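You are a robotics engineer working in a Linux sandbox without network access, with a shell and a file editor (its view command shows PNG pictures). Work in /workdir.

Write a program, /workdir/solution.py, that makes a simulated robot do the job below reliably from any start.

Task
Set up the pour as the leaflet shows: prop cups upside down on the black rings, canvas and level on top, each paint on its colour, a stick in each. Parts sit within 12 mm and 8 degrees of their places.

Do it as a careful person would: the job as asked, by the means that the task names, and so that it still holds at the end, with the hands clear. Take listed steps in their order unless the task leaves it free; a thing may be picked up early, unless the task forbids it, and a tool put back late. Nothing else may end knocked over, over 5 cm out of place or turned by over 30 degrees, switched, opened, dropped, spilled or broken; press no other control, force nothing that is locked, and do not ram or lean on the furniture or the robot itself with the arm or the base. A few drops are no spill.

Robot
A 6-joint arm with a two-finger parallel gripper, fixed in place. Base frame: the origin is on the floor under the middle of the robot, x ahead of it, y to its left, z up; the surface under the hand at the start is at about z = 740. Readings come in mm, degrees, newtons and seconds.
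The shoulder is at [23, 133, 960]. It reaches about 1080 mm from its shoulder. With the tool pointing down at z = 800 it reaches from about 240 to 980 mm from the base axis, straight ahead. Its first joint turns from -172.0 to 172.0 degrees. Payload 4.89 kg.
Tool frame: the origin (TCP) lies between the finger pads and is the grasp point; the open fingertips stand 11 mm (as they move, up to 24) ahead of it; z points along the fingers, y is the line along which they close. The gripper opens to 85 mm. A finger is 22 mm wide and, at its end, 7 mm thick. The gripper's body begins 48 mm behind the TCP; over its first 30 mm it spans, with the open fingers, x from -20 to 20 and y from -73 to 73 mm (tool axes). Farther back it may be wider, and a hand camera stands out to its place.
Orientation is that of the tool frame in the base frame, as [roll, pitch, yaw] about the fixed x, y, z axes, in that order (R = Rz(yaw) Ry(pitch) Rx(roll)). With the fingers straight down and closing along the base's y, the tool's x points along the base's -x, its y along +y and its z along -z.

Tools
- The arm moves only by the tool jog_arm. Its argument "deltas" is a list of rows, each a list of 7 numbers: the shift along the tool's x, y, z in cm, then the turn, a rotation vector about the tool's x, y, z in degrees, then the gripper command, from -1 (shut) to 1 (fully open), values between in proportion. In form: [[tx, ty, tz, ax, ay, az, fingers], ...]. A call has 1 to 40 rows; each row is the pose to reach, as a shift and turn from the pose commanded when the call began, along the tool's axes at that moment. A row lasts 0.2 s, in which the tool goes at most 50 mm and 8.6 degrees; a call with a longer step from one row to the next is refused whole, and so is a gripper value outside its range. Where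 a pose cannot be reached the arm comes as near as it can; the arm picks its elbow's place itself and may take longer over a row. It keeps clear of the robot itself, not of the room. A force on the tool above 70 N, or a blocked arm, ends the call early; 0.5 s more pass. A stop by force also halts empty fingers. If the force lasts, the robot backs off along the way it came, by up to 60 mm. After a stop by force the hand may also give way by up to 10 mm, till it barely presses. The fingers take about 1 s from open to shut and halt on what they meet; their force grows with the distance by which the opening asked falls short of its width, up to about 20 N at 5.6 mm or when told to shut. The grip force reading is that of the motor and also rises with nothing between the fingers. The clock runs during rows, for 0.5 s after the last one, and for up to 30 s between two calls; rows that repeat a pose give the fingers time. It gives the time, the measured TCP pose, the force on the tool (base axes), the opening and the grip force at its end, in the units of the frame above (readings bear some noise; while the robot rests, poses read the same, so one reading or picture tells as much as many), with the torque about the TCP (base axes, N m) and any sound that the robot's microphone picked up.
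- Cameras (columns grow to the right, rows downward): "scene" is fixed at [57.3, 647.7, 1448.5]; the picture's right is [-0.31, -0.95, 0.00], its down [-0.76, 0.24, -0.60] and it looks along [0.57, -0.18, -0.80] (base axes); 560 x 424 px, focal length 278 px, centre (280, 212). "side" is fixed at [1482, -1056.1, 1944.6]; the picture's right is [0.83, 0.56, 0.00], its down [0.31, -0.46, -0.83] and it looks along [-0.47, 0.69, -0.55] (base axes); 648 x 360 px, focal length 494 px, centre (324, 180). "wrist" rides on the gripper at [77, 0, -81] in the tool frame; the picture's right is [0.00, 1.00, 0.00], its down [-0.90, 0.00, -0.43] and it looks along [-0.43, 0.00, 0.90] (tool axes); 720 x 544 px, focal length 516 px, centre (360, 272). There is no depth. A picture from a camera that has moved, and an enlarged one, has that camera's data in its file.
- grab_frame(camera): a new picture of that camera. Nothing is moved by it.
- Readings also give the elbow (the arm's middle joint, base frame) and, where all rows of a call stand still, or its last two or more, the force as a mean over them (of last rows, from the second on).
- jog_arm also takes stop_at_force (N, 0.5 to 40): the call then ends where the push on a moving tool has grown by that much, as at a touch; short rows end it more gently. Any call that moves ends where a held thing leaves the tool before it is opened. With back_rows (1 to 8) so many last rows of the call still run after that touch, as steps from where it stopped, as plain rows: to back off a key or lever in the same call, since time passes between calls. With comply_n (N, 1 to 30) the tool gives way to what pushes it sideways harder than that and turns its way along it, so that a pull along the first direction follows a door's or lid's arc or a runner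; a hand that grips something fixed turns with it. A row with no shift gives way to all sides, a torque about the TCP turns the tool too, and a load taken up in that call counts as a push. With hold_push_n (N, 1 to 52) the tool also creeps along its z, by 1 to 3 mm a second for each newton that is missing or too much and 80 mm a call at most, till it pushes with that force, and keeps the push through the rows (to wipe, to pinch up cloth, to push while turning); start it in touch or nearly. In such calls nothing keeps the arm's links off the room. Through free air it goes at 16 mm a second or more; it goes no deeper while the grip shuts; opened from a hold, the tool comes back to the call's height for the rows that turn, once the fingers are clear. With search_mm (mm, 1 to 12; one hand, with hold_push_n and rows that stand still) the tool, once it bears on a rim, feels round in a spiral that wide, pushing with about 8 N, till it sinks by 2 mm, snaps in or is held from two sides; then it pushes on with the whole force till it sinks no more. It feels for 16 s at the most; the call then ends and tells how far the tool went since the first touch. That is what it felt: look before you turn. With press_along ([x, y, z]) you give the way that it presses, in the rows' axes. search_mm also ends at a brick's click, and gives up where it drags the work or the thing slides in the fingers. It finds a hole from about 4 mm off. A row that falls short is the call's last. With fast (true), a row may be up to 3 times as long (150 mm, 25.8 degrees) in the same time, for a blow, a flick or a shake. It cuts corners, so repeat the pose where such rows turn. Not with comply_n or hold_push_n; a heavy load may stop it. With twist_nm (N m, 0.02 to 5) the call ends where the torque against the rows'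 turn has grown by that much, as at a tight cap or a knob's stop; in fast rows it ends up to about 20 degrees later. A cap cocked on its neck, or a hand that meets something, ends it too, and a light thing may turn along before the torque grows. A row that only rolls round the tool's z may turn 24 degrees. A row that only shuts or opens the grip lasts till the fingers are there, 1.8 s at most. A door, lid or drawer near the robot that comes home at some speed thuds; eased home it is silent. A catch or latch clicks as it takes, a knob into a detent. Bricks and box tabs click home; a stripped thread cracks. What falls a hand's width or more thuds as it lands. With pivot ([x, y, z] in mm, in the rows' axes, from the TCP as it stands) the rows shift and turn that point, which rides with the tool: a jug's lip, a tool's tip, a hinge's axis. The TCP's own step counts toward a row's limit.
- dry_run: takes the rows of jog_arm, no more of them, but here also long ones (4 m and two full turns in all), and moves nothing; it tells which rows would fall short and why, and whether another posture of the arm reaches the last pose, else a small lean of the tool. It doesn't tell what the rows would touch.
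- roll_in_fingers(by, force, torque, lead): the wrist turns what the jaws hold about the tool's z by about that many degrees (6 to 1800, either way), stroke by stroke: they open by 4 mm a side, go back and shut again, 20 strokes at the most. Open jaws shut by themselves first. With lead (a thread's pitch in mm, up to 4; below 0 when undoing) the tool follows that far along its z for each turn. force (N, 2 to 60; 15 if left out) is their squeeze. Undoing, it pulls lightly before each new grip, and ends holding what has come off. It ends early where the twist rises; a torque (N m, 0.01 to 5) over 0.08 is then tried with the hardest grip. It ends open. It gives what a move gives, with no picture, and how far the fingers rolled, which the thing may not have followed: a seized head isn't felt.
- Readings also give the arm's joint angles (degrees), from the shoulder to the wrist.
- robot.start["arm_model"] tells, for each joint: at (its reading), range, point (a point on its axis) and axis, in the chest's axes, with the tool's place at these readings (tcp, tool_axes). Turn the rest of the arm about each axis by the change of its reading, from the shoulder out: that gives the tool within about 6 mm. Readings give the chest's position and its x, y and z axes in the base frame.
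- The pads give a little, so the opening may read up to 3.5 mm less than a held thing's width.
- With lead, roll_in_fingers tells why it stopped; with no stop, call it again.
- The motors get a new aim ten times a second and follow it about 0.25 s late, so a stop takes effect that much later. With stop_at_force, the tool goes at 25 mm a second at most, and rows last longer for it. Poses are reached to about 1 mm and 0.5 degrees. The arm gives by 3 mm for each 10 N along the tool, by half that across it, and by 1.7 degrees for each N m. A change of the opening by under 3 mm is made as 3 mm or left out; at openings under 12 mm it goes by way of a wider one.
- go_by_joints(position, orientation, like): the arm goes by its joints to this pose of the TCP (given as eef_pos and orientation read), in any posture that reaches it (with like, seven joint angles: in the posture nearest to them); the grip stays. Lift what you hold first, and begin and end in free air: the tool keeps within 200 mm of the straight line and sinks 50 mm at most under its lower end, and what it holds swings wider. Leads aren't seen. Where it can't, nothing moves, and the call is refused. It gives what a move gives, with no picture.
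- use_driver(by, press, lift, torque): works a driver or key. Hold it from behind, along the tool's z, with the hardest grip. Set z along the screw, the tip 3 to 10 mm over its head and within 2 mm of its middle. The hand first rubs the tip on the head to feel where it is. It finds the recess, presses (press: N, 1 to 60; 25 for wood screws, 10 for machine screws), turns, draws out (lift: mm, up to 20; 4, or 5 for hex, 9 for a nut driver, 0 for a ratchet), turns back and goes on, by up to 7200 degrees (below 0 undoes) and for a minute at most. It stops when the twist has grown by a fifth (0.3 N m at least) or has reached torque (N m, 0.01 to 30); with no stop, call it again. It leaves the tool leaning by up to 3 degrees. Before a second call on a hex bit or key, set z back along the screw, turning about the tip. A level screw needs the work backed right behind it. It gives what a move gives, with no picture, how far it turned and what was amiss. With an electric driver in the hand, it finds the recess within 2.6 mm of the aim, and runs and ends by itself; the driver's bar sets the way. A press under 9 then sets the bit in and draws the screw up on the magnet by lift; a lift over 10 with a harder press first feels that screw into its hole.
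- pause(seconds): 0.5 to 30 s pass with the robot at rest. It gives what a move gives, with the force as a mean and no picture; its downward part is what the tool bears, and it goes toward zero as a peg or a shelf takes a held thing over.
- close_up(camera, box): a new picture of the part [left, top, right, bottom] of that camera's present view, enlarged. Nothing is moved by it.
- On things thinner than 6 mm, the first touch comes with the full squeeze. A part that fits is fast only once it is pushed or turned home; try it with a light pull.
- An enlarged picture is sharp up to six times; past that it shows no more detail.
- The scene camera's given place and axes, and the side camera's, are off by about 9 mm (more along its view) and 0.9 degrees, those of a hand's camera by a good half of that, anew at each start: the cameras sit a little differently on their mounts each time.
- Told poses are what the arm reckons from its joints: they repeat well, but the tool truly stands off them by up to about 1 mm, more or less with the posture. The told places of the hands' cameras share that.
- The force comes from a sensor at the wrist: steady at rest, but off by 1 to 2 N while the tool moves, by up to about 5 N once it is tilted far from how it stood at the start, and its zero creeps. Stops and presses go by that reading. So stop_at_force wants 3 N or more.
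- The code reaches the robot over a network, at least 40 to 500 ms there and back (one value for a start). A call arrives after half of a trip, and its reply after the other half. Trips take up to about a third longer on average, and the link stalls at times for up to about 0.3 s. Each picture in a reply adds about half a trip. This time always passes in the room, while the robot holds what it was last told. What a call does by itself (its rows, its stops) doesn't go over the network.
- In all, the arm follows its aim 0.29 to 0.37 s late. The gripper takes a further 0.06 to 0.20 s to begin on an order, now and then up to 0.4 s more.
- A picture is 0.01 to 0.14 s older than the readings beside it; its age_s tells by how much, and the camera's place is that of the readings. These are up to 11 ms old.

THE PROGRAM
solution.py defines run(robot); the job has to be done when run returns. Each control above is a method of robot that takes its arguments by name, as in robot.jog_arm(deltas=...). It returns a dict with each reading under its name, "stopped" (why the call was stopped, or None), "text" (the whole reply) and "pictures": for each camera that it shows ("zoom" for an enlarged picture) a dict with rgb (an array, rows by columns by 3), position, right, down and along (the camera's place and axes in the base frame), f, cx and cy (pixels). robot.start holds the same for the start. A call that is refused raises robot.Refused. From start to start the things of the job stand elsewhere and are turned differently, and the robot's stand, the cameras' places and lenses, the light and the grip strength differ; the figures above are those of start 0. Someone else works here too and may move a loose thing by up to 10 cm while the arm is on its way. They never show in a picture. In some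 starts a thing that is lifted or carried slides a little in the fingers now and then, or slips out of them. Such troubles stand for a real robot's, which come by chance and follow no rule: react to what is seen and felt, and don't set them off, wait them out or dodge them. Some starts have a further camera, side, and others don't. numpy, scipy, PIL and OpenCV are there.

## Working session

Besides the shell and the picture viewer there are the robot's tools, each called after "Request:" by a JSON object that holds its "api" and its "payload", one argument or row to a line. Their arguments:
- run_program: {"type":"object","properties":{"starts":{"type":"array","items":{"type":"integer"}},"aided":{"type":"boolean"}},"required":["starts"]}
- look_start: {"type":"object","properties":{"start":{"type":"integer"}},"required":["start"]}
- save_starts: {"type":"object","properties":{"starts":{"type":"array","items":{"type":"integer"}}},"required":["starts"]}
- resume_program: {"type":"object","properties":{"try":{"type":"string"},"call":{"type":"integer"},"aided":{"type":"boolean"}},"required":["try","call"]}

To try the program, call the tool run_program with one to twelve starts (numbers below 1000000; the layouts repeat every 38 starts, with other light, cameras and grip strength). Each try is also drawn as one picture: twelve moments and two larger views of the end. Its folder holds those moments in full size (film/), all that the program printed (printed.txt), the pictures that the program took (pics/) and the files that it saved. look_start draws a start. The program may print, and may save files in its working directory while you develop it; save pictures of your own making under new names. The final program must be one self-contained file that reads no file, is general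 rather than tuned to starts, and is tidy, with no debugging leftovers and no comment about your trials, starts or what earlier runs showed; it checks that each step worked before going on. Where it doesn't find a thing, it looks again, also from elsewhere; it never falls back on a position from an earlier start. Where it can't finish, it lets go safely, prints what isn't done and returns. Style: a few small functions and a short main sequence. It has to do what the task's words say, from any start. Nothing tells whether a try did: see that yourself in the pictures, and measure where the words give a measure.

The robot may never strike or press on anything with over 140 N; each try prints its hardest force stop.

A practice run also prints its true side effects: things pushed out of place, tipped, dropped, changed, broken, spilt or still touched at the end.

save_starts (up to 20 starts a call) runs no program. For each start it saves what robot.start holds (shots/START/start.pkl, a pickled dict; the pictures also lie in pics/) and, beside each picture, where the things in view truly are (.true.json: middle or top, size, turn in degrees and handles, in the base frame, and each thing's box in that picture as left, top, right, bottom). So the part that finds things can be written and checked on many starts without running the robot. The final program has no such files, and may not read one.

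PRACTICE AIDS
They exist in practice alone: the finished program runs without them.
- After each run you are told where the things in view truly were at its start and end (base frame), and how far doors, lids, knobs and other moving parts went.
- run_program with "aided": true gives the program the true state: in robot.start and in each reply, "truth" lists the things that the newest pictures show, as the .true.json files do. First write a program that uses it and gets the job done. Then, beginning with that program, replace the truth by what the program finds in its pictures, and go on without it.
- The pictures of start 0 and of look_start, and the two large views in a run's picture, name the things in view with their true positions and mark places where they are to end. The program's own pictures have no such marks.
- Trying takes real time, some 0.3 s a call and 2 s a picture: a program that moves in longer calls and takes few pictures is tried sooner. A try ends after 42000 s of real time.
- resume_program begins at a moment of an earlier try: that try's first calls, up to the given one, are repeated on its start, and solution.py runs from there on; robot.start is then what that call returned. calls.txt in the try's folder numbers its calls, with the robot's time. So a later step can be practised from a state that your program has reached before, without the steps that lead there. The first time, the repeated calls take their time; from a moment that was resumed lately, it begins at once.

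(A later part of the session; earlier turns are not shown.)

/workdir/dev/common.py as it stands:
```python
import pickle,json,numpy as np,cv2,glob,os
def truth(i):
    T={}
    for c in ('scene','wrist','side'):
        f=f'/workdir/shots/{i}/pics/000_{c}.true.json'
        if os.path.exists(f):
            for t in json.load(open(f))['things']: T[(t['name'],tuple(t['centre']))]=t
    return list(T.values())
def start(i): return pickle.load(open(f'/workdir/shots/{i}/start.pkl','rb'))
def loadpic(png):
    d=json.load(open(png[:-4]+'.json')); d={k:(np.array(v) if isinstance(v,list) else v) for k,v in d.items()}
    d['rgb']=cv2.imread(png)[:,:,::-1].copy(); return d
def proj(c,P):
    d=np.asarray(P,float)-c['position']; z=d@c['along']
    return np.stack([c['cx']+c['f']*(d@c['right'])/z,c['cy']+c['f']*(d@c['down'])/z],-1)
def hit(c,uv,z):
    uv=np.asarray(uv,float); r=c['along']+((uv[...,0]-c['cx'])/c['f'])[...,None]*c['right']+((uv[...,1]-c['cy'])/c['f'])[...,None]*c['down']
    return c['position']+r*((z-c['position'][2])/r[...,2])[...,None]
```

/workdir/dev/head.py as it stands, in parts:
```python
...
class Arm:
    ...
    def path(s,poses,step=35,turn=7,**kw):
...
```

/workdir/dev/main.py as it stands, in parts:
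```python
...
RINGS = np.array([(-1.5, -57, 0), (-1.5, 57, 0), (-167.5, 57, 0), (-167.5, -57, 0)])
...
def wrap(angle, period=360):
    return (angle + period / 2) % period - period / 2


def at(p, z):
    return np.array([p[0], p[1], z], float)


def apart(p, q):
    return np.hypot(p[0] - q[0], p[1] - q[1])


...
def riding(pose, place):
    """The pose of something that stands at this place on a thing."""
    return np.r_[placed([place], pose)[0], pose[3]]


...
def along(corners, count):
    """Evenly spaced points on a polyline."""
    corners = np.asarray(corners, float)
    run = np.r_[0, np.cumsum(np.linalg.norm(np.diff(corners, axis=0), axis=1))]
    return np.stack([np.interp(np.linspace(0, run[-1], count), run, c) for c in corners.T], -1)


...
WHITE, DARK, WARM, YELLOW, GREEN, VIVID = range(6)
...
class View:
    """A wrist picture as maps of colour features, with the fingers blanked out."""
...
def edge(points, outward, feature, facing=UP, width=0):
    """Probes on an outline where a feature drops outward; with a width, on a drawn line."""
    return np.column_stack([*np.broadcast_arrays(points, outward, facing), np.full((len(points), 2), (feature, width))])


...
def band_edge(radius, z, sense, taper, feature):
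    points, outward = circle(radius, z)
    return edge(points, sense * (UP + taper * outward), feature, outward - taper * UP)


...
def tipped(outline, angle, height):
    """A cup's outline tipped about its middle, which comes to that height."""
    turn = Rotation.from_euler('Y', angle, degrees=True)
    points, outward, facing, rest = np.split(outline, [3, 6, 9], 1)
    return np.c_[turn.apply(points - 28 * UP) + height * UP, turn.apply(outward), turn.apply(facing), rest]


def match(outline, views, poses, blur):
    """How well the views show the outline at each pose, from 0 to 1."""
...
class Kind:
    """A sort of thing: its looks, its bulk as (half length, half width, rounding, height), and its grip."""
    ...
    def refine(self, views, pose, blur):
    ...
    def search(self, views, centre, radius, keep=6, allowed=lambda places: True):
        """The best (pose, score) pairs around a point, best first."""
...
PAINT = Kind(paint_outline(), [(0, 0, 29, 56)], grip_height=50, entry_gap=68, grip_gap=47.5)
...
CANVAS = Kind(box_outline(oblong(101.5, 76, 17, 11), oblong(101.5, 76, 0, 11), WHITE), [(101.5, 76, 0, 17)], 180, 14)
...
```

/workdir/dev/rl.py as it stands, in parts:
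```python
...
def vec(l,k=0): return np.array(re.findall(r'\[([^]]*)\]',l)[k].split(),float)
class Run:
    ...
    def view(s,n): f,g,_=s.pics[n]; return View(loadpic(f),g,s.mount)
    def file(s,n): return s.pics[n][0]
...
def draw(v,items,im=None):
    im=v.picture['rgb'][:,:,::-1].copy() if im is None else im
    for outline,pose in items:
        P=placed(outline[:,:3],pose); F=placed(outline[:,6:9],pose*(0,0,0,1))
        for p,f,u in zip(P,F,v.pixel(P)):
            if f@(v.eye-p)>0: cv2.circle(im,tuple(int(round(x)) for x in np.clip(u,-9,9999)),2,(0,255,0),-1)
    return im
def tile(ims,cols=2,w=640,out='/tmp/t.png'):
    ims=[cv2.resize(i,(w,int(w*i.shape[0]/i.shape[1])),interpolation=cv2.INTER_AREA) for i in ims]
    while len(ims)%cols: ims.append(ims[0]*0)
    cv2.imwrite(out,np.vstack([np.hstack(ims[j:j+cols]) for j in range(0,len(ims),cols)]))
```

```bash
cd /workdir; python dev/sum.py 033; echo; grep -n "" runs/033_start143/log.txt | sed -n '/pink\|paint/,$p' | tail -130 | cut -c1-190
```

```text
033_start143 n 222 takes 15 Stopped because the paint cup cannot be approached. Not done: paints on their colours; a stick in each paint; last look. | 159 STOP put/travel g50.2/6.8; 169 paint cup d21.0 s0.52; 198 STOP put/travel g47.5/0.1; 207 seek; 210 paint cup d90.3 s0.27; 215 seek; 215 paint cup d22.6 s0.39; 220 seek | low 210:pai.27
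033_start144 n 338 takes 21  | 160 level d65.2 s0.38; 308 STOP add_stick/stand_stick g10.0/31.6; 335 stick holder d8.2 s0.43 | low 20:pro.37 27:pro.36 259:sti.35
033_start145 n 309 takes 21  |  | low 20:pro.33 27:pro.34 105:pro.32
033_start146 n 312 takes 21  | 134 level d76.1 s0.44; 246 STOP add_stick/stand_stick g10.0/40.5; 300 STOP add_stick/stand_stick g10.0/41.3 | low 20:pro.35 27:pro.34
033_start147 n 138 takes 8 Stopped because the canvas is out of reach. Not done: canvas on the props; level on the canvas; paints on their colours; a stick in each paint; last look. | 129 canvas d34.4 s0.53 
033_start148 n 310 takes 21  | 244 STOP add_stick/stand_stick g10.0/24.9; 280 STOP add_stick/stand_stick g10.0/25.2 
033_start149 n 307 takes 21  | 259 STOP add_stick/stand_stick g10.0/41.1; 295 STOP add_stick/stand_stick g10.0/41.8 | low 105:pro.37
033_start150 n 307 takes 21  | 241 STOP add_stick/stand_stick g9.9/28.3; 259 STOP add_stick/stand_stick g9.9/28.5; 277 STOP add_stick/stand_stick g9.9/29.0 
033_start151 n 308 takes 21  | 242 STOP add_stick/stand_stick g10.1/27.7; 278 STOP add_stick/stand_stick g10.1/27.8; 296 STOP add_stick/stand_stick g10.1/27.2 
033_start152 n 360 takes 27  | 37 STOP put/travel g45.1/1.0; 45 prop cup d56.1 s0.51; 83 seek; 93 STOP put/travel g44.7/0.1 | low 159:pro.35 159:pro.35 161:pro.34
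033_start153 n 306 takes 21  | 258 STOP add_stick/stand_stick g10.1/41.8; 294 STOP add_stick/stand_stick g10.1/41.9 | low 27:pro.32
033_start154 n 308 takes 21  | 242 STOP add_stick/stand_stick g10.0/32.9 | low 27:pro.35

152:110 t289 go_0 swing [323 474 1073] [99 -2 142] F [-2.2 1.5 2.2] g85.1/0.1  
153:111 DRY carry_canvas/plan_canvas_grip/can_follow every row is in reach
154:112 t294 jog17 carry_canvas/take_canvas [86 558 823] [98 -0 146] F [-2.7 1.6 2.3] g85.1/0.1  
155:113 t296 jog7 carry_canvas/take_canvas [109 593 818] [98 0 146] F [-3.0 1.6 2.4] g85.1/0.0  
156:114 t300 jog14 carry_canvas/take_canvas [101 579 810] [98 0 147] F [-2.7 1.9 2.0] g20.5/0.1  
157:115 t301 jog2 carry_canvas/take_canvas/move [99 578 808] [98 0 147] F [-2.3 2.5 2.7] g16.8/28.6  
158:116 t302 jog1 carry_canvas/take_canvas/grip [99 579 808] [98 0 147] F [-2.9 1.7 2.9] g16.8/28.7  
159:117 t303 pau0 carry_canvas/take_canvas/grip [99 579 808] [98 0 147] F [-2.7 1.5 2.9] g16.8/29.2  
160:118 t304 pau0 carry_canvas/take_canvas/grip [99 579 808] [98 0 147] F [-2.8 1.6 2.8] g16.8/28.8  
161:119 t307 jog6 carry_canvas/move [99 578 850] [98 0 147] F [-2.7 1.3 1.2] g16.8/29.0  
162:120 t310 jog13 carry_canvas/move [297 450 854] [95 0 144] F [-2.7 1.5 1.5] g16.8/28.9  
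163:121 t312 jog4 carry_canvas/move [297 450 830] [95 0 144] F [-2.6 1.3 1.3] g16.8/28.8  
164:122 t315 jog11 carry_canvas/move [298 451 821] [94 0 144] F [-3.2 1.2 2.3] g16.8/28.8  
165:123 t318 jog12 carry_canvas [298 450 824] [95 0 144] F [-3.2 2.2 2.2] g61.1/0.0  
166:124 t320 jog6 carry_canvas/move [272 415 827] [95 0 144] F [-2.7 1.7 1.9] g61.1/0.1  
167:125 t323 jog9 carry_canvas [323 474 1074] [99 -1 142] F [-2.8 1.4 2.0] g85.1/0.0  
168:126 t326 go_0 swing [76 511 1167] [107 0 -122] F [-1.5 -0.5 1.7] g85.1/0.1  
169:127 t328 go_0 swing [297 427 1122] [180 0 -125] F [0.3 -0.3 0.0] g85.1/0.1  
170:128 t331 jog6 face/inspect/travel [329 437 1024] [-180 0 -126] F [0.2 -0.2 0.2] g85.1/0.1  
171:129 PIC face/inspect/look
172:    saw canvas [372.6 494.6 800.0 324.0] d3.8 s0.45 
173:130 t340 jog35 put/hover/travel [868 357 830] [-180 -0 -177] F [0.3 0.1 -0.1] g60.1/0.0  
174:131 t341 jog2 put/hover/move [870 359 830] [-180 -0 -177] F [0.0 0.1 0.1] g60.1/0.1  
175:132 PIC put/hover/look
176:    saw level [867.5 358.1 740.0 183.5] d1.7 s0.49 
177:133 t343 jog2 put/take/move [868 358 830] [180 -0 -176] F [-0.1 0.1 0.8] g41.9/0.0  
178:134 t346 jog7 put/take/move [868 358 778] [180 -0 -176] F [0.1 -0.2 -0.1] g41.9/0.0  
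179:135 t347 jog1 put/take/grip [868 358 778] [180 0 -176] F [-0.2 -0.2 2.4] g18.2/29.2  
180:136 t348 pau0 put/take/grip [868 358 778] [180 0 -176] F [-0.3 0.0 1.9] g18.2/28.7  
181:137 t350 pau0 put/take/grip [868 358 778] [180 0 -176] F [0.1 -0.1 1.6] g18.2/29.6  
182:138 t358 jog34 put/travel [369 495 869] [-180 0 144] F [0.2 -0.3 -0.2] g18.2/29.3  
183:139 t359 jog2 put/move [368 494 870] [-180 0 144] F [0.2 0.0 -0.7] g18.2/28.8  
184:140 t362 jog12 put/move [369 494 856] [-180 0 144] F [0.2 0.3 0.9] g18.2/28.7 STOP:stopped in row 12: the force on the tool changed by as much as was ask row's line 
185:141 t363 jog1 put/let_go/grip [369 494 856] [-180 0 144] F [0.2 -0.1 0.6] g41.9/0.2  
186:142 t364 pau0 put/let_go/grip [369 494 856] [-180 0 144] F [0.1 0.2 0.6] g41.9/0.1  
187:143 t366 pau0 put/let_go/grip [369 494 856] [-180 0 144] F [0.2 0.1 0.7] g41.9/0.1  
188:144 t367 jog4 put/let_go/move [369 494 896] [-180 0 144] F [0.1 -0.5 0.1] g41.9/0.0  
189:145 t370 jog5 put/hover/travel [368 494 895] [-180 0 144] F [0.1 -0.1 -0.2] g60.1/0.0  
190:146 t371 jog2 put/hover/move [368 494 895] [-180 0 144] F [0.1 -0.1 0.1] g60.1/0.1  
191:147 PIC put/hover/look
192:    saw level [368.5 493.4 817.0 324.3] d0.7 s0.51 
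193:148 t377 jog26 misplaced/inspect/travel [329 438 1072] [180 0 -126] F [0.2 -0.1 -0.2] g84.8/0.1  
194:149 PIC misplaced/inspect/look
195:    saw level [369.7 492.1 817.0 324.2] d1.8 s0.61 
196:150 t386 jog30 put/hover/travel [770 292 828] [180 0 -156] F [0.1 -0.1 0.4] g68.0/0.1  
197:151 t387 jog2 put/hover/move [771 293 830] [180 0 -156] F [0.0 -0.1 0.0] g68.0/0.0  
198:152 PIC put/hover/look
199:    saw paint cup [770.9 292.4 740.0 0.0] d0.3 s0.53 
200:153 t389 jog2 put/take/move [771 292 830] [180 0 -156] F [0.0 0.0 -0.2] g68.0/0.1  
201:154 t391 jog6 put/take/move [771 291 790] [180 0 -156] F [0.1 -0.3 0.1] g68.0/0.1  
202:155 t398 jog25 put/take/grip [771 292 791] [180 -0 -156] F [-0.4 -0.5 2.6] g48.8/4.4  
203:156 t399 jog1 put/take/grip [771 292 791] [180 -0 -156] F [-0.4 -0.3 2.8] g48.8/4.2  
204:157 t400 pau0 put/take/grip [771 292 791] [180 -0 -156] F [-0.4 -0.5 2.8] g48.8/4.5  
205:158 t401 pau0 put/take/grip [771 292 791] [180 -0 -156] F [-0.3 -0.3 2.5] g48.8/4.2  
206:159 t403 jog21 put/travel [706 349 804] [-180 -0 -155] F [0.8 -0.8 1.1] g50.2/6.8 STOP:stopped in row 7: the held thing left the tool; the commanded pose is  
207:160 t407 jog14 put/travel [476 353 817] [180 0 -141] F [0.6 -0.5 0.0] g48.8/5.0  
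208:161 t408 jog2 put/move [476 352 808] [180 0 -141] F [-0.1 -0.8 3.6] g48.8/4.9  
209:162 t410 jog12 put/move [476 352 808] [180 0 -141] F [0.2 -0.5 0.5] g48.8/5.2 STOP:stopped in row 3: the force on the tool changed by as much as was aske row's line 
210:163 t411 jog1 put/let_go/grip [476 352 808] [180 0 -141] F [0.1 -0.6 0.5] g68.3/0.0  
211:164 t412 pau0 put/let_go/grip [476 352 808] [180 0 -141] F [0.2 -0.5 0.5] g68.3/0.1  
212:165 t413 pau0 put/let_go/grip [476 352 808] [180 0 -141] F [0.2 -0.7 0.4] g68.3/0.1  
213:166 t415 jog4 put/let_go/move [476 353 848] [180 0 -141] F [0.1 0.1 0.6] g68.3/0.1  
214:167 t417 jog5 put/hover/travel [476 353 834] [180 0 -141] F [0.2 0.2 0.5] g68.3/0.0  
215:168 t418 jog2 put/hover/move [476 353 834] [180 0 -141] F [0.4 0.2 0.5] g68.3/0.1  
216:169 PIC put/hover/look
217:    saw paint cup [495.6 344.5 744.0 324.2] d21.0 s0.52 JUMP
218:170 t421 jog6 put/hover/travel [496 344 834] [-180 -0 -141] F [0.1 0.1 0.5] g68.3/0.0  
219:171 t422 jog2 put/hover/move [495 345 834] [-180 -0 -141] F [0.3 0.0 0.1] g68.3/0.0  
220:172 PIC put/hover/look
221:    saw paint cup [495.6 344.0 744.0 324.2] d0.5 s0.49 
222:173 t424 jog2 put/take/move [496 344 834] [180 0 -141] F [-0.3 0.1 0.2] g68.3/0.0  
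223:174 t427 jog6 put/take/move [495 344 794] [180 0 -141] F [0.0 0.0 0.1] g68.3/0.2  
224:175 t433 jog25 put/take/grip [496 344 795] [180 0 -141] F [0.1 0.2 2.6] g49.2/2.7  
225:176 t434 jog1 put/take/grip [496 344 795] [180 0 -141] F [0.3 0.2 2.6] g49.2/2.9  
226:177 t435 pau0 put/take/grip [496 344 795] [180 0 -141] F [0.1 0.2 2.6] g49.2/3.1  
227:178 t436 pau0 put/take/grip [496 344 795] [180 0 -141] F [0.1 0.1 2.5] g49.2/2.9  
228:179 t438 jog6 put/travel [476 352 816] [180 0 -141] F [-0.1 -0.3 0.1] g48.8/2.7  
229:180 t440 jog2 put/move [476 352 808] [180 0 -141] F [0.0 -0.3 0.5] g48.8/2.4  
230:181 t443 jog12 put/move [476 352 794] [180 0 -141] F [0.1 -0.4 0.4] g48.5/4.0 STOP:stopped in row 12: the force on the tool changed by as much as was ask row's line 
231:182 t445 jog1 put/let_go/grip [476 353 794] [180 0 -141] F [0.0 -0.4 0.5] g68.0/0.0  
232:183 t446 pau0 put/let_go/grip [476 353 794] [180 0 -141] F [0.3 -0.4 0.7] g68.0/0.1  
233:184 t447 pau0 put/let_go/grip [476 353 794] [180 0 -141] F [0.1 -0.6 0.5] g68.0/0.1  
234:185 t449 jog4 put/let_go/move [476 353 834] [180 0 -141] F [0.0 0.1 0.2] g68.0/0.0  
235:186 t451 jog5 put/hover/travel [477 353 834] [180 0 -141] F [0.0 -0.3 0.5] g68.0/0.0  
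236:187 t452 jog2 put/hover/move [477 353 834] [180 0 -141] F [-0.2 -0.2 0.3] g68.0/0.1  
237:188 PIC put/hover/look
238:    saw paint cup [476.0 352.3 744.0 324.2] d0.4 s0.47 
239:189 t460 jog29 put/hover/travel [788 34 832] [-180 0 -171] F [0.1 0.2 -0.3] g68.0/0.1  
240:190 t461 jog2 put/hover/move [790 35 830] [-180 0 -171] F [-0.2 0.3 -0.1] g68.0/0.0  
241:191 PIC put/hover/look
242:    saw paint cup [789.5 34.9 740.0 0.0] d0.3 s0.58 
243:192 t462 jog2 put/take/move [790 35 830] [180 0 -171] F [-0.3 0.0 -0.3] g68.0/0.0  
244:193 t465 jog5 put/take/move [790 34 790] [180 0 -171] F [0.1 0.5 1.0] g68.0/0.0  
245:194 t472 jog25 put/take/grip [790 34 791] [180 0 -171] F [0.1 0.3 1.7] g48.8/3.4  
246:195 t473 jog1 put/take/grip [790 34 791] [180 0 -171] F [-0.1 0.5 2.0] g48.8/3.6  
247:196 t474 pau0 put/take/grip [790 34 791] [180 0 -171] F [-0.1 0.5 2.0] g48.8/3.1  
248:197 t475 pau0 put/take/grip [790 34 791] [180 0 -171] F [-0.1 0.4 1.7] g48.8/3.8  
249:198 t479 jog25 put/travel [765 283 804] [-180 0 -171] F [0.1 0.0 0.0] g47.5/0.1 STOP:stopped in row 14: the held thing left the tool; the commanded pose is 
250:199 t480 jog1 put/let_go/grip [765 283 804] [-180 0 -171] F [0.0 -0.1 -0.3] g68.6/0.0  
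251:200 t481 pau0 put/let_go/grip [765 283 804] [-180 0 -171] F [0.1 -0.1 0.1] g68.6/0.1  
252:201 t482 pau0 put/let_go/grip [765 283 804] [-180 0 -171] F [0.1 -0.1 0.0] g68.6/0.1  
253:202 t484 jog4 put/let_go/move [765 283 844] [-180 0 -171] F [-0.1 0.2 -0.5] g68.6/0.2  
254:203 t487 jog6 put/hover/travel [766 283 830] [-180 0 -163] F [0.2 0.3 0.1] g68.6/0.1  
255:204 t488 jog2 put/hover/move [764 283 830] [-180 0 -163] F [0.2 0.4 0.4] g68.6/0.1  
256:205 PIC put/hover/look
257:206 t492 jog8 put/hover/seek/inspect/travel [705 261 956] [180 0 -160] F [0.2 0.0 0.1] g85.1/0.1  
258:207 PIC put/hover/seek/inspect/look
259:    saw stick holder [706.7 232.7 740.0 130.4] d1.2 s0.51 
260:208 t498 jog14 put/hover/travel [604 370 833] [-180 -0 -148] F [0.4 0.2 0.2] g68.3/0.0  
261:209 t499 jog2 put/hover/move [605 370 834] [180 -0 -148] F [0.4 0.1 0.0] g68.3/0.0  
262:210 PIC put/hover/look
263:    saw paint cup [537.1 310.1 744.0 273.8] d90.3 s0.27 JUMP
264:211 t503 jog10 put/hover/travel [538 310 834] [180 0 -171] F [0.3 0.0 0.4] g68.3/0.1  
265:212 t505 jog2 put/hover/move [537 310 835] [180 0 -171] F [0.3 -0.1 0.1] g68.3/0.0  
266:213 PIC put/hover/look
267:    saw paint cup [475.8 352.4 744.0 324.2] d0.2 s0.49 
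268:214 t509 jog9 put/hover/seek/inspect/travel [481 278 960] [-180 0 -150] F [0.2 0.1 -0.1] g85.1/0.1  
269:215 PIC put/hover/seek/inspect/look
270:    saw paint cup [476.0 352.2 744.0 324.2] d0.3 s0.48 
271:    saw paint cup [520.2 295.1 744.0 273.8] d22.6 s0.39 JUMP
272:216 t513 jog14 put/hover/travel [520 295 834] [-180 -0 167] F [0.4 0.4 0.5] g68.3/0.0  
273:217 t514 jog2 put/hover/move [520 295 834] [-180 -0 167] F [0.4 0.5 0.4] g68.3/0.0  
274:218 PIC put/hover/look
275:    saw paint cup [476.4 352.9 744.0 324.2] d0.8 s0.38 
276:219 t519 jog14 put/hover/seek/inspect/travel [464 262 960] [-180 0 -150] F [0.4 0.0 -0.1] g85.1/0.1  
277:220 PIC put/hover/seek/inspect/look
278:    saw paint cup [475.8 351.9 744.0 324.2] d1.1 s0.50 
279:    saw paint cup [517.1 291.9 744.0 273.8] d4.4 s0.38 
280:221 t522 jog5 withdraw/move [463 262 1010] [-180 0 -150] F [0.1 0.1 0.4] g85.1/0.1  
281:222 t523 jog3 withdraw/move [418 236 1010] [-180 0 -150] F [0.7 0.4 0.3] g85.1/0.0  
```

```bash
cd /workdir; tail -50 runs/033_start147/log.txt | cut -c1-200; grep -E "part|mount" runs/033_start147/log.txt
```

```text
97 t286 jog1 put/let_go/grip [599 609 780] [180 32 -134] F [-0.3 0.7 0.3] g68.5/0.1  
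98 t287 pau0 put/let_go/grip [599 609 780] [180 32 -134] F [-0.1 0.6 0.1] g68.5/0.1  
99 t289 pau0 put/let_go/grip [599 609 780] [180 32 -134] F [-0.1 0.6 0.3] g68.5/0.0  
100 t291 jog5 put/let_go/move [599 609 830] [180 32 -134] F [0.1 0.5 -1.1] g68.5/0.1  
101 t295 jog12 put/hover/travel [602 613 830] [180 0 -134] F [-0.3 -0.4 -0.3] g68.5/0.0  
102 t296 jog2 put/hover/move [602 615 830] [180 0 -134] F [0.2 -0.4 0.1] g68.5/0.1  
103 PIC put/hover/look
    saw prop cup [602.0 613.2 744.0 316.2] d0.5 s0.59 
104 t301 jog13 misplaced/inspect/travel [455 580 998] [180 0 -134] F [0.3 -0.1 -0.4] g85.3/0.0  
105 PIC misplaced/inspect/look
    saw tray [564.2 571.2 744.0 316.3] d0.1 s0.61 
    saw prop cup [403.7 645.9 744.0 316.2] d0.7 s0.50 
    saw prop cup [523.5 530.3 744.0 316.2] d0.7 s0.48 
    saw prop cup [482.5 728.1 744.0 316.2] d0.5 s0.57 
    saw prop cup [601.8 613.6 744.0 316.2] d0.4 s0.54 
106 t308 jog21 slide_canvas/face/inspect/travel [170 666 1005] [-180 0 -135] F [0.4 -0.2 0.0] g85.3/0.0  
107 PIC slide_canvas/face/inspect/look
    saw canvas [218.6 715.5 780.0 134.9] d0.3 s0.67 
108 t314 jog20 travel [299 426 1120] [180 -0 -125] F [-0.3 0.3 -0.4] g85.3/0.0  
109 t317 go_0 swing [76 511 1167] [107 0 -122] F [0.5 -0.4 -1.0] g85.3/0.0  
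110 t320 go_0 swing [324 474 1073] [99 -2 142] F [0.1 1.7 -0.1] g85.3/0.0  
111 DRY carry_canvas/plan_canvas_grip/can_follow every row is in reach
112 t325 jog18 carry_canvas/take_canvas [126 668 823] [98 -0 135] F [0.4 1.4 0.5] g85.3/0.1  
113 t328 jog7 carry_canvas/take_canvas [155 698 818] [98 -0 134] F [-0.3 0.9 0.1] g85.3/0.1  
114 t332 jog14 carry_canvas/take_canvas [143 685 810] [98 0 135] F [0.3 1.5 -0.4] g20.4/0.8  
115 t334 jog2 carry_canvas/take_canvas/move [143 686 809] [98 0 135] F [-0.1 1.5 0.7] g16.8/43.8  
116 t335 jog1 carry_canvas/take_canvas/grip [143 686 809] [98 0 135] F [0.0 1.3 0.4] g16.8/43.8  
117 t336 pau0 carry_canvas/take_canvas/grip [143 686 809] [98 0 135] F [0.1 1.5 0.6] g16.8/43.8  
118 t338 pau0 carry_canvas/take_canvas/grip [143 686 809] [98 0 135] F [0.1 1.4 0.5] g16.8/43.8  
119 t340 jog6 carry_canvas/move [143 686 849] [98 0 135] F [0.1 1.4 -2.0] g16.8/43.8  
120 t344 jog16 carry_canvas/move [426 596 854] [95 0 136] F [-0.5 1.7 -1.6] g16.8/43.9  
121 t346 jog4 carry_canvas/move [426 596 830] [95 0 136] F [0.4 1.3 -0.9] g16.8/43.3  
122 t350 jog11 carry_canvas/move [426 596 821] [94 0 136] F [0.3 1.6 1.3] g16.8/43.1  
123 t353 jog12 carry_canvas [426 596 824] [95 0 136] F [0.1 1.3 -0.3] g61.6/0.0  
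124 t355 jog6 carry_canvas/move [395 564 827] [95 0 136] F [0.7 1.6 -0.2] g61.6/0.0  
125 t358 jog10 carry_canvas [324 474 1073] [99 -2 142] F [0.4 1.6 -0.7] g85.3/0.1  
126 t362 go_0 swing [76 511 1167] [107 0 -122] F [0.6 0.2 -0.9] g85.3/0.1  
127 t364 go_0 swing [297 427 1122] [-180 -0 -125] F [-0.3 -0.1 -0.1] g85.3/0.0  
128 t369 jog17 face/inspect/travel [455 579 1025] [-180 0 -134] F [-0.3 -0.4 0.1] g85.3/0.1  
129 PIC face/inspect/look
    saw canvas [468.7 630.8 800.0 46.2] d34.4 s0.53 JUMP
130 t374 jog17 travel [299 426 1121] [180 0 -125] F [0.3 0.0 -0.2] g85.3/0.1  
131 t377 go_0 swing [76 512 1166] [107 0 -122] F [0.3 -0.3 -1.2] g85.3/0.0  
132 t380 go_0 swing [323 474 1073] [99 -1 142] F [-0.5 1.6 -0.2] g85.3/0.1  
133 DRY carry_canvas/plan_canvas_grip/can_follow would fall short: row 1, 2, 3, 4, 5 (row 1: joint 6 at its end (1 is at the shoulder); short by 92.0 mm and 28.0 degrees; another posture of the arm r
134 DRY carry_canvas/plan_canvas_grip/can_follow would fall short: row 1, 2, 3, 4, 5 (row 1: joint 6 at its end (1 is at the shoulder); short by 102.0 mm and 33.0 degrees; another posture of the arm 
135 DRY carry_canvas/plan_canvas_grip/can_follow would fall short: row 1, 2, 3, 4, 5 (row 1: joint 6 at its end (1 is at the shoulder); short by 112.0 mm and 38.0 degrees; another posture of the arm 
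136 DRY carry_canvas/plan_canvas_grip/can_follow would fall short: row 1, 2, 3, 4, 5 (row 1: joint 6 at its end (1 is at the shoulder); short by 122.0 mm and 43.0 degrees; another posture of the arm 
137 t384 jog5 withdraw/move [293 435 1081] [99 -1 142] F [0.2 1.8 -0.1] g85.3/0.0  
138 t385 jog3 withdraw/move [285 422 1080] [99 -2 142] F [0.0 1.8 -0.4] g85.3/0.1  
  mount [-2.4 -2.2 -0.7 -0.0 0.1 0.4] cpu 232
  part tray [564.1 571.2 744.0 316.2]
  part canvas [233.8 700.1 780.0 134.7]
  part prop cup [373.0 758.6 740.0 0.0]
  part prop cup [465.8 864.8 740.0 0.0]
  part prop cup [317.3 818.3 740.0 0.0]
  part prop cup [415.5 952.7 740.0 0.0]
  part paint cup [618.2 256.3 740.0 0.0]
  part paint cup [692.6 123.3 740.0 0.0]
  part paint cup [721.3 318.6 740.0 0.0]
  part paint cup [792.4 94.7 740.0 0.0]
  part level [857.4 455.4 740.0 135.8]
  part stick holder [860.7 336.3 740.0 121.4]
  part leaflet [804.7 794.9 740.0 310.3]
  part block [233.8 700.1 740.0 134.7]
```

View /workdir/runs/033_start143/film.png

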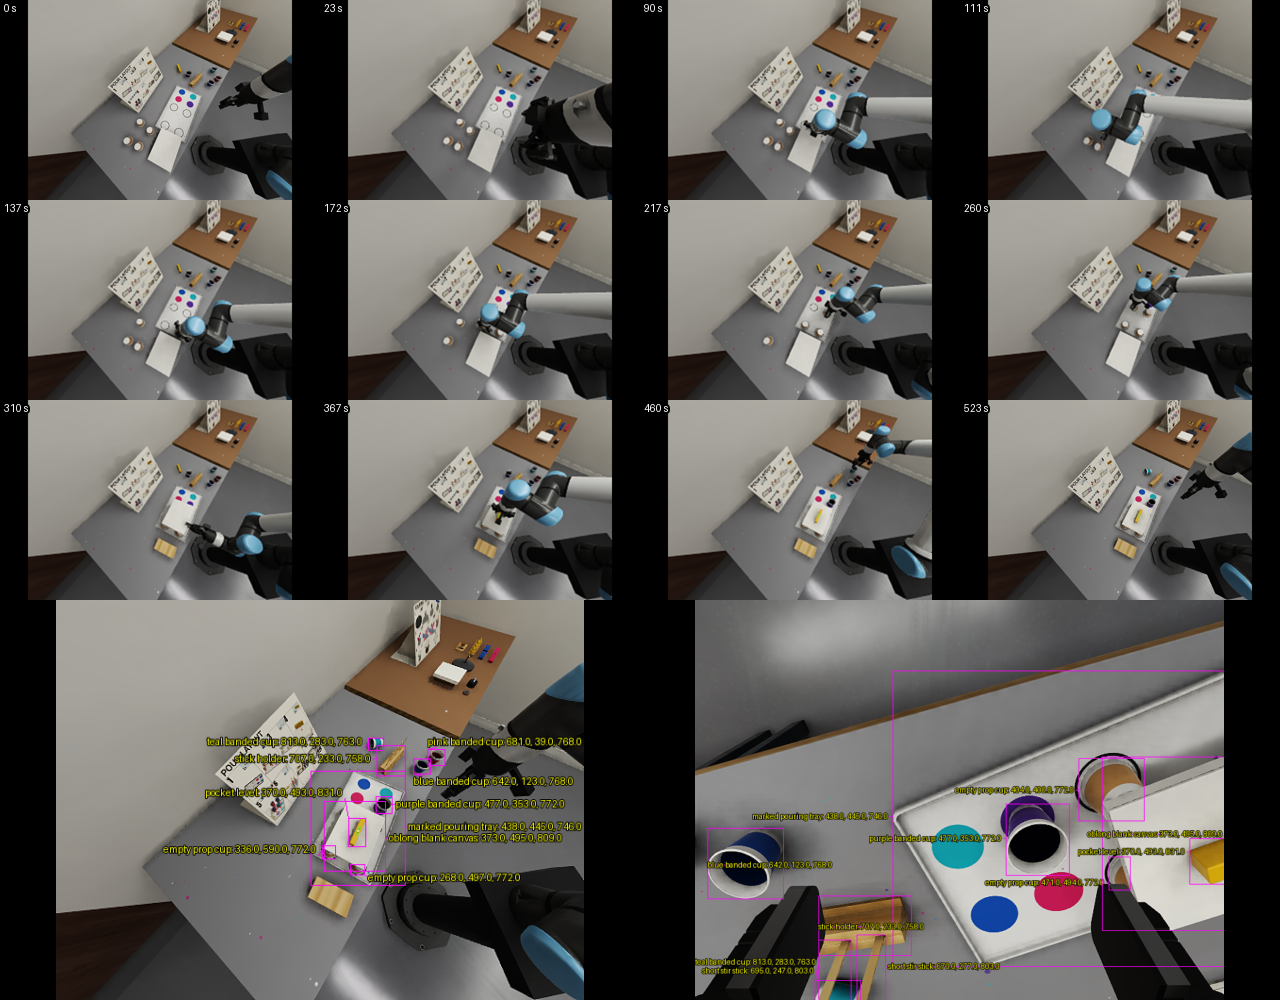

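```bash
cd /workdir; ls runs/033_start147/pics | tail -8; ls runs/033_start143/pics | tail -24; ls runs/033_start143/ runs/033_start143/film; cat dev/rl.py; cat dev/canv.py
```

```text
129_wrist.json
129_wrist.png
132_wrist.json
132_wrist.png
134_wrist.json
134_wrist.png
159_wrist.json
159_wrist.png
182_wrist.json
182_wrist.png
200_wrist.json
200_wrist.png
203_wrist.json
203_wrist.png
220_wrist.json
220_wrist.png
224_wrist.json
224_wrist.png
239_wrist.json
239_wrist.png
241_wrist.json
241_wrist.png
244_wrist.json
244_wrist.png
247_wrist.json
247_wrist.png
249_wrist.json
249_wrist.png
253_wrist.json
253_wrist.png
255_wrist.json
255_wrist.png
runs/033_start143/:
calls.txt
film
film.png
log.txt
pics
printed.txt
solution.py

runs/033_start143/film:
00_0s.png
01_23s.png
02_90s.png
03_111s.png
04_137s.png
05_172s.png
06_217s.png
07_260s.png
08_310s.png
09_367s.png
10_460s.png
11_523s.png
import sys,re,glob,json; sys.path.insert(0,'/workdir/dev')
import numpy as np,cv2
from main import *
from common import loadpic
np.set_printoptions(precision=1,suppress=True,linewidth=200)
def vec(l,k=0): return np.array(re.findall(r'\[([^]]*)\]',l)[k].split(),float)
class Run:
    def __init__(s,name):
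        s.d=glob.glob('/workdir/runs/'+name)[0]; s.L=open(s.d+'/log.txt').read().split('\n')
        s.mount=[vec(l) for l in s.L if l.startswith('  mount')][0]
        files=sorted(f for f in glob.glob(s.d+'/pics/*_wrist.png') if '000_' not in f); s.pics={}; gap=85; k=0
        for l in s.L:
            m=re.search(r' g([\d.]+)/',l)
            if m: gap=float(m.group(1))
            if ' PIC ' in l and k<len(files): s.pics[int(l.split()[0])]=(files[k],gap,l); k+=1
    def view(s,n): f,g,_=s.pics[n]; return View(loadpic(f),g,s.mount)
    def file(s,n): return s.pics[n][0]
    def parts(s): return [(l[7:l.index('[')-1],vec(l)) for l in s.L if l.startswith('  part')]
def draw(v,items,im=None):
    im=v.picture['rgb'][:,:,::-1].copy() if im is None else im
    for outline,pose in items:
        P=placed(outline[:,:3],pose); F=placed(outline[:,6:9],pose*(0,0,0,1))
        for p,f,u in zip(P,F,v.pixel(P)):
            if f@(v.eye-p)>0: cv2.circle(im,tuple(int(round(x)) for x in np.clip(u,-9,9999)),2,(0,255,0),-1)
    return im
def tile(ims,cols=2,w=640,out='/tmp/t.png'):
    ims=[cv2.resize(i,(w,int(w*i.shape[0]/i.shape[1])),interpolation=cv2.INTER_AREA) for i in ims]
    while len(ims)%cols: ims.append(ims[0]*0)
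    cv2.imwrite(out,np.vstack([np.hstack(ims[j:j+cols]) for j in range(0,len(ims),cols)]))
import sys,re,glob,numpy as np
sys.path.insert(0,'dev'); from main import *
def vec(l,k=0): return np.array(re.findall(r'\[([^]]*)\]',l)[k].split(),float)
for d in sorted(sum([glob.glob('/workdir/runs/%s*'%a) for a in sys.argv[1:]],[])):
    L=open(d+'/log.txt').read().split('\n'); tray=None; o=[]
    for i,l in enumerate(L):
        if 'part tray' in l or 'saw tray' in l: tray=vec(l)
        if 'DRY' in l and 'every row' in l: o.append('dry%d'%sum('DRY' in x for x in L[max(0,i-8):i+1]))
        if 'saw canvas' in l and vec(l)[2]>790:
            c=vec(l); g=riding(tray,RINGS.mean(0)); aw=bearing(tray)+wrap(tray[3]+90-bearing(tray),180)
            o.append('away %.1f left %.1f yaw %.1f s%s'%((c-g)[:3]@unit(aw),(c-g)[:3]@unit(aw+90),wrap(c[3]-g[3],180),re.search(r' s([\d.]+)',l).group(1)))
        if 'carry_canvas' in l and 'jog11' in l: o.append('z%d'%vec(l)[2])
    print(d[-8:],' | '.join(o))
```

```bash
cd /workdir; cat > /tmp/c.py <<'E'
import sys; sys.path.insert(0,'/workdir/dev')
from rl import *
r=Run('033_start147'); v=r.view(129)
good,s=CANVAS.refine([v],np.array([503.,629,800,316.2]),4); print(good,s)
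bad=np.array([468.7,630.8,800,46.2]); print(match(CANVAS.outline,[v],bad,2))
r2=Run('033_start143')
tile([draw(v,[(CANVAS.outline,good)]),draw(v,[(CANVAS.outline,bad)])]+[cv2.imread(r2.file(n)) for n in (205,207)],2,640)
E
python /tmp/c.py; python dev/canv.py 024 025 030 033
```

```text
[506.2 631.6 800.  316.8] 0.4258276332508434
0.5289715853604403
start102 dry4 | z820 | away 4.7 left -1.0 yaw 0.8 s0.43
start103 dry1 | z820 | away 7.4 left -2.1 yaw 0.6 s0.44 | dry1 | z821 | away 1.1 left 0.2 yaw 0.1 s0.45
start104 dry1 | z822 | away 5.2 left -2.7 yaw 0.5 s0.50
start105 dry1 | away 5.6 left -1.7 yaw 0.7 s0.45
start106 dry4 | away 4.5 left -1.7 yaw 0.6 s0.46
start107 dry1 | away 8.2 left -0.1 yaw 0.9 s0.50 | dry1 | z820 | away 2.4 left 0.7 yaw -0.7 s0.45
start108 dry3 | away 4.9 left -1.1 yaw -0.1 s0.48
start109 dry1 | away 6.5 left -0.7 yaw 0.5 s0.47
start110 dry3 | away 6.9 left -1.8 yaw 0.3 s0.48 | dry1 | z843 | z821 | away 1.6 left 0.2 yaw -1.2 s0.45
start111 dry1 | z821 | away 6.5 left -0.8 yaw 0.0 s0.46
start112 dry1 | away 6.8 left 0.3 yaw 0.6 s0.47
start113 
start113 dry1 | away -0.0 left 0.2 yaw 0.6 s0.48
start114 dry1 | away 2.0 left -0.4 yaw 0.5 s0.45
start115 dry1 | z822 | away 1.4 left -2.2 yaw -0.4 s0.47
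start116 dry3 | away 0.6 left -2.8 yaw 1.3 s0.51
start117 dry1 | z821 | away 1.8 left -0.4 yaw 0.3 s0.47
start118 dry1 | away -0.2 left -2.4 yaw 0.6 s0.51
start119 dry1 | away 2.9 left -1.3 yaw -0.5 s0.42
start120 dry1 | away 1.6 left -2.2 yaw 0.9 s0.50
start121 dry1 | z822 | away 3.8 left -1.6 yaw 0.2 s0.43
start122 dry3 | z821 | away 0.3 left -3.5 yaw 1.0 s0.45
start123 dry1 | away 0.1 left -0.5 yaw -0.2 s0.50
start124 dry1 | z821 | away 0.6 left -1.7 yaw 0.6 s0.49
start131 dry1 | away 2.0 left -0.4 yaw 1.0 s0.48
start132 dry1 | away 2.4 left -1.3 yaw 1.5 s0.50
start133 dry1 | z821 | away 0.8 left 0.1 yaw 1.1 s0.49
start134 dry3 | away 1.2 left -2.0 yaw 1.7 s0.50
start135 dry1 | z821 | away 3.5 left -1.6 yaw 0.1 s0.46
start136 dry2 | away 1.1 left -0.5 yaw 0.4 s0.46
start137 dry1 | away 0.6 left -2.7 yaw 0.4 s0.46
start138 dry1 | away 0.4 left -0.4 yaw 0.8 s0.47
start139 dry3 | z821 | away 1.1 left -3.3 yaw 1.3 s0.44
start140 dry4 | z821 | away -0.5 left -2.2 yaw 1.6 s0.46
start141 dry1 | away 1.0 left -2.3 yaw 0.6 s0.46
start142 dry1 | away 1.5 left -1.3 yaw 0.6 s0.47
start143 dry1 | z821 | away 2.6 left -2.8 yaw -0.2 s0.45
start144 dry4 | z1074 | away 5.7 left -1.9 yaw 2.8 s0.50 | dry3 | z821 | z1073 | away -2.8 left -0.6 yaw -0.1 s0.51
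start145 dry1 | z821 | away 4.6 left 0.5 yaw 1.4 s0.45
start146 dry3 | away 1.6 left -2.4 yaw 1.2 s0.47
start147 dry1 | z821 | away -22.9 left 25.7 yaw 89.9 s0.53
start148 dry3 | away -0.0 left -1.9 yaw 1.0 s0.47
start149 dry1 | away 1.0 left -1.2 yaw 0.2 s0.47
start150 dry1 | z821 | away 1.3 left -1.4 yaw 1.4 s0.48
start151 dry1 | z820 | away 1.4 left -1.1 yaw -0.1 s0.44
start152 dry1 | away 0.8 left -1.6 yaw 0.7 s0.48
start153 dry1 | away 1.4 left -0.8 yaw 0.5 s0.47
start154 dry3 | away 1.7 left -2.5 yaw 1.1 s0.45
```

View /tmp/t.png

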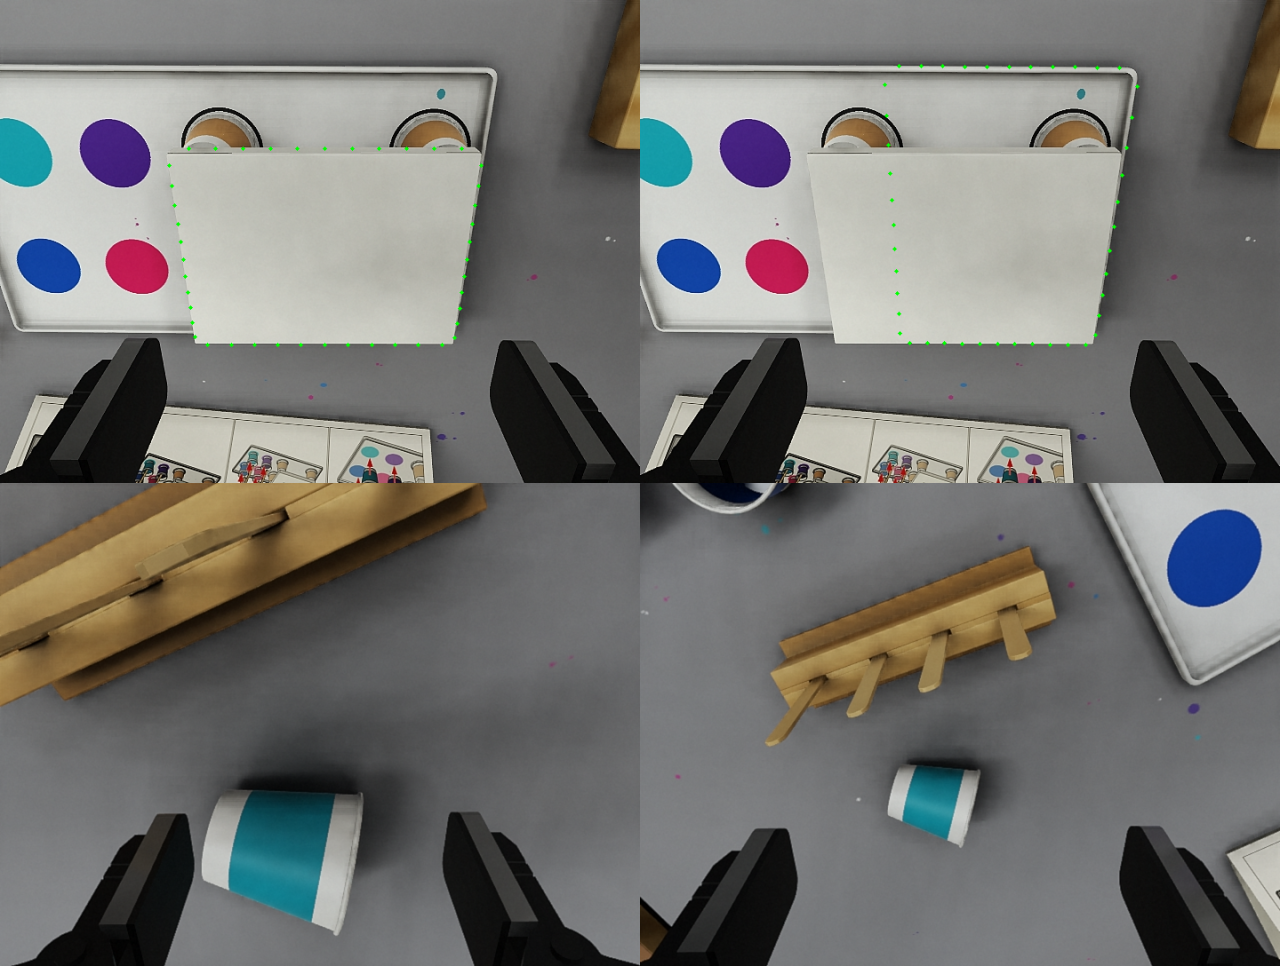

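```bash
cd /workdir; cat > /tmp/c.py <<'E'
import sys; sys.path.insert(0,'/workdir/dev')
from rl import *
import pickle
items=[]
for d in sorted(sum([glob.glob('/workdir/runs/%s*'%a) for a in ('024','025','030','033')],[])):
    r=Run(d.split('/')[-1]); tray=None; n=0; cur=None
    for l in r.L:
        m=re.match(r'(\d+) ',l)
        if m: n=int(m.group(1))
        if 'part tray' in l or 'saw tray' in l: tray=vec(l)
        if 'saw canvas' in l and vec(l)[2]>790:
            items.append((d.split('/')[-1],n,r.pics[n][0],r.pics[n][1],r.mount,riding(tray,at(RINGS.mean(0),56)),'laid'))
        if ' PIC ' in l and 'look_over' in l and cur is None and n in r.pics:
            cur=1; items.append((d.split('/')[-1],n,r.pics[n][0],r.pics[n][1],r.mount,riding(tray,at(RINGS.mean(0),56)),'last'))
pickle.dump(items,open('/tmp/canv.pkl','wb')); print(len(items))
for scale in (1,2.5,5):
    out=[]
    for name,n,f,g,m,goal,what in items:
        v=View(loadpic(f),g,m); v.maps[WHITE]*=scale
        pose,s=CANVAS.refine([v],goal,4)
        riv=[(sc,p) for p,sc in CANVAS.search([v],pose,130,12) if apart(p,pose)>6 or abs(wrap(p[3]-pose[3],180))>5]
        same=[x[0] for x in riv if abs(wrap(x[1][3]-pose[3],180))<30]
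        out.append((s,riv[0][0],max(same+[0]),apart(pose,goal)))
    o=np.array(out); np.set_printoptions(precision=2)
    print(scale,'true',np.percentile(o[:,0],[0,10,50,100]),'rival-true',np.percentile(o[:,1]-o[:,0],[0,50,90,100]),'same-true',np.percentile(o[:,2]-o[:,0],[0,50,90,100]),'off',np.percentile(o[:,3],[50,100]))
E
time python /tmp/c.py
```

```text
73
1 true [0.42 0.44 0.48 0.6 ] rival-true [-0.17  0.01  0.07  0.1 ] same-true [-0.33 -0.14 -0.08 -0.06] off [2.59 8.31]
2.5 true [0.47 0.5  0.55 0.67] rival-true [-0.22 -0.07  0.02  0.04] same-true [-0.39 -0.2  -0.11 -0.07] off [2.78 8.68]
5 true [0.48 0.52 0.6  0.67] rival-true [-0.23 -0.11 -0.01  0.04] same-true [-0.46 -0.28 -0.17 -0.05] off [3.38 8.63]
real	1m3.775s
user	1m2.688s
sys	0m0.412s
```

```bash
cd /workdir; cat dev/inject.py | head -80; cat /tmp/x.py 2>/dev/null | head -30; cat > /tmp/c.py <<'E'
import sys; sys.path.insert(0,'/workdir/dev')
from rl import *
import time
def band(low,high,feature):
    taper=(high[0]-low[0])/(high[1]-low[1])
    return np.r_[band_edge(*high,1,taper,feature),band_edge(*low,-1,taper,feature)]
def toppled(low,high,feature,slant):
    flank=along([(0,low[0]-2,low[1]),(0,high[0]-2,high[1])],10)[1:-1]
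    return tipped(np.r_[band(low,high,feature),edge(flank,Y,feature,-X,3),edge(flank*(1,-1,1),-Y,feature,-X,3)],slant,23.3)
TP=Kind(toppled((20.7,11.2),(26,44.8),VIVID,81),symmetry=360)
r=Run('033_start143'); ims=[]
for n in (205,207,215,220):
    v=r.view(n); t=time.time()
    f=TP.search([v],np.array([765,283,740.]),300,6)
    print(n,'%.1fs'%(time.time()-t),[(p.round(1),round(s,2)) for p,s in f[:4]])
    print('   up',[(p.round(1),round(s,2)) for p,s in PAINT.search([v],np.array([765,283,740.]),300,6)[:3]])
    ims.append(draw(v,[(TP.outline,p) for p,s in f[:2]]))
tile(ims)
E
python /tmp/c.py
```

```text
# ---- drop injection
_rng = None
_travel = Bench.travel
_dropped = set()
def _travel2(b, goal, heading, lean, gap, load=None):
    global _rng
    arm = b.arm
    if _rng is None: _rng = np.random.default_rng(int(abs(arm.robot.start['eef_pos'][0]) * 10) + SEED)
    key = (len(b.every(STIRRER)), 'stick') if load and 'stick' in load.name else load
    if not load or key in _dropped or _rng.random() > DROP.get(load.name, 0):
        return _travel(b, goal, heading, lean, gap, load)
    _dropped.add(key)
    raw = arm.robot.jog_arm
    def jog(deltas, **kw):
        del arm.robot.__dict__['jog_arm']
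        k = int(_rng.integers(2, max(3, len(deltas) - 1))); rows = [list(r) for r in deltas[:k + 3]]
        for r in rows[k - 1:]: r[6] += .3 if gap else .65
        print('  DROP', load.name, k, len(deltas), file=_L)
        raw(deltas=rows)
        o = raw(deltas=[[0] * 6 + [deltas[0][6]]] * 3)
        o['stopped'] = 'the held thing left the tool'
        return o
    arm.robot.jog_arm = jog
    return _travel(b, goal, heading, lean, gap, load)
Bench.travel = _travel2
SEED=1; DROP={'stick':.5}
_pg=plan_grip; _forced={}
def plan_grip(bench,part,goal):
    if part.sits_at(goal,20) : return _pg(bench,part,goal)
    if part.kind is LEVEL:
        for skew in (20,-20):
            for h,l in bench.stances(part,part.pose,part.pose[3]+skew+np.array([0,180]),[32,24]):
                g=next(bench.stances(part,goal,goal[3]+np.array([0,180]),[l]),None)
                if g: print('  FORCED level',skew,h,l,file=_L); return h,g[0],l
    elif part is [p for p in bench.places if p.kind is part.kind][-1]:
        H=bench.away()+np.arange(0,360,7.5)
        for h,l in bench.stances(part,part.pose,H,[48]):
            g=next(bench.stances(part,goal,H,[l]),None)
            if g: print('  FORCED',part.name,h,l,file=_L); return h,g[0],l
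    return _pg(bench,part,goal)
_cc=carry_canvas
def carry_canvas(bench,canvas,goal):
    if canvas.pose[2]==BLOCK_TOP:
        g=np.random.default_rng(int(goal[0])); goal=goal+np.r_[unit(g.uniform(0,360))[:2]*14,0,g.uniform(-6,6)]
    _cc(bench,canvas,goal)
_ff=find_fallen_stick
def find_fallen_stick(bench,places):
    e=_ff(bench,places); print('  FALLEN',_f(e[0]),_f(e[1]),'mid',_f(e.mean(0)),'ways',[(int(w[2]),w[3],int(w[4])) for w in pinches(bench,e)],file=_L); return e
_as=add_stick
def add_stick(bench,cup):
    try: _as(bench,cup); print('  RESULT ok',file=_L)
    except Unfinished as e: print('  RESULT',e,file=_L); raise
205 0.9s [(array([808.3, 282. , 740. ,  98.5]), np.float64(0.47)), (array([821.2, 281.4, 740. ,  93.2]), np.float64(0.39)), (array([808.4, 276.5, 740. , 276.2]), np.float64(0.32)), (array([793.6, 271.7, 740. , 360.5]), np.float64(0.25))]
   up [(array([711.7, 236.8, 740. ,   0. ]), np.float64(0.22)), (array([772.9, 270.9, 740. ,   0. ]), np.float64(0.22)), (array([775.7, 287. , 740. ,   0. ]), np.float64(0.21))]
207 0.9s [(array([808.7, 282. , 740. ,  98.6]), np.float64(0.51)), (array([601.2, 377.6, 740. ,  69.7]), np.float64(0.35)), (array([601.9, 379.3, 740. ,  57. ]), np.float64(0.34)), (array([606.1, 378.2, 740. , 129. ]), np.float64(0.34))]
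   up [(array([605.5, 367.4, 740. ,   0. ]), np.float64(0.36)), (array([735.3, 187.2, 740. ,   0. ]), np.float64(0.26)), (array([776.2, 273. , 740. ,   0. ]), np.float64(0.26))]
215 0.8s [(array([528.6, 299.5, 740. ,  27.5]), np.float64(0.41)), (array([532.3, 301.5, 740. , 263.1]), np.float64(0.38)), (array([530.2, 302.6, 740. , 351.6]), np.float64(0.35)), (array([528.3, 299.8, 740. , 213.2]), np.float64(0.35))]
   up [(array([521.8, 295.9, 740. ,   0. ]), np.float64(0.38)), (array([574.6, 368.4, 740. ,   0. ]), np.float64(0.25)), (array([630.8, 257.1, 740. ,   0. ]), np.float64(0.18))]
220 0.8s [(array([525.1, 296.6, 740. ,  30.4]), np.float64(0.4)), (array([532.5, 416.3, 740. , 131.5]), np.float64(0.36)), (array([526.5, 304.7, 740. , 312.9]), np.float64(0.36)), (array([532.7, 293.2, 740. , 104.5]), np.float64(0.34))]
   up [(array([476.7, 353.5, 740. ,   0. ]), np.float64(0.49)), (array([640.4, 122.6, 740. ,   0. ]), np.float64(0.46)), (array([519.3, 293. , 740. ,   0. ]), np.float64(0.36))]
```

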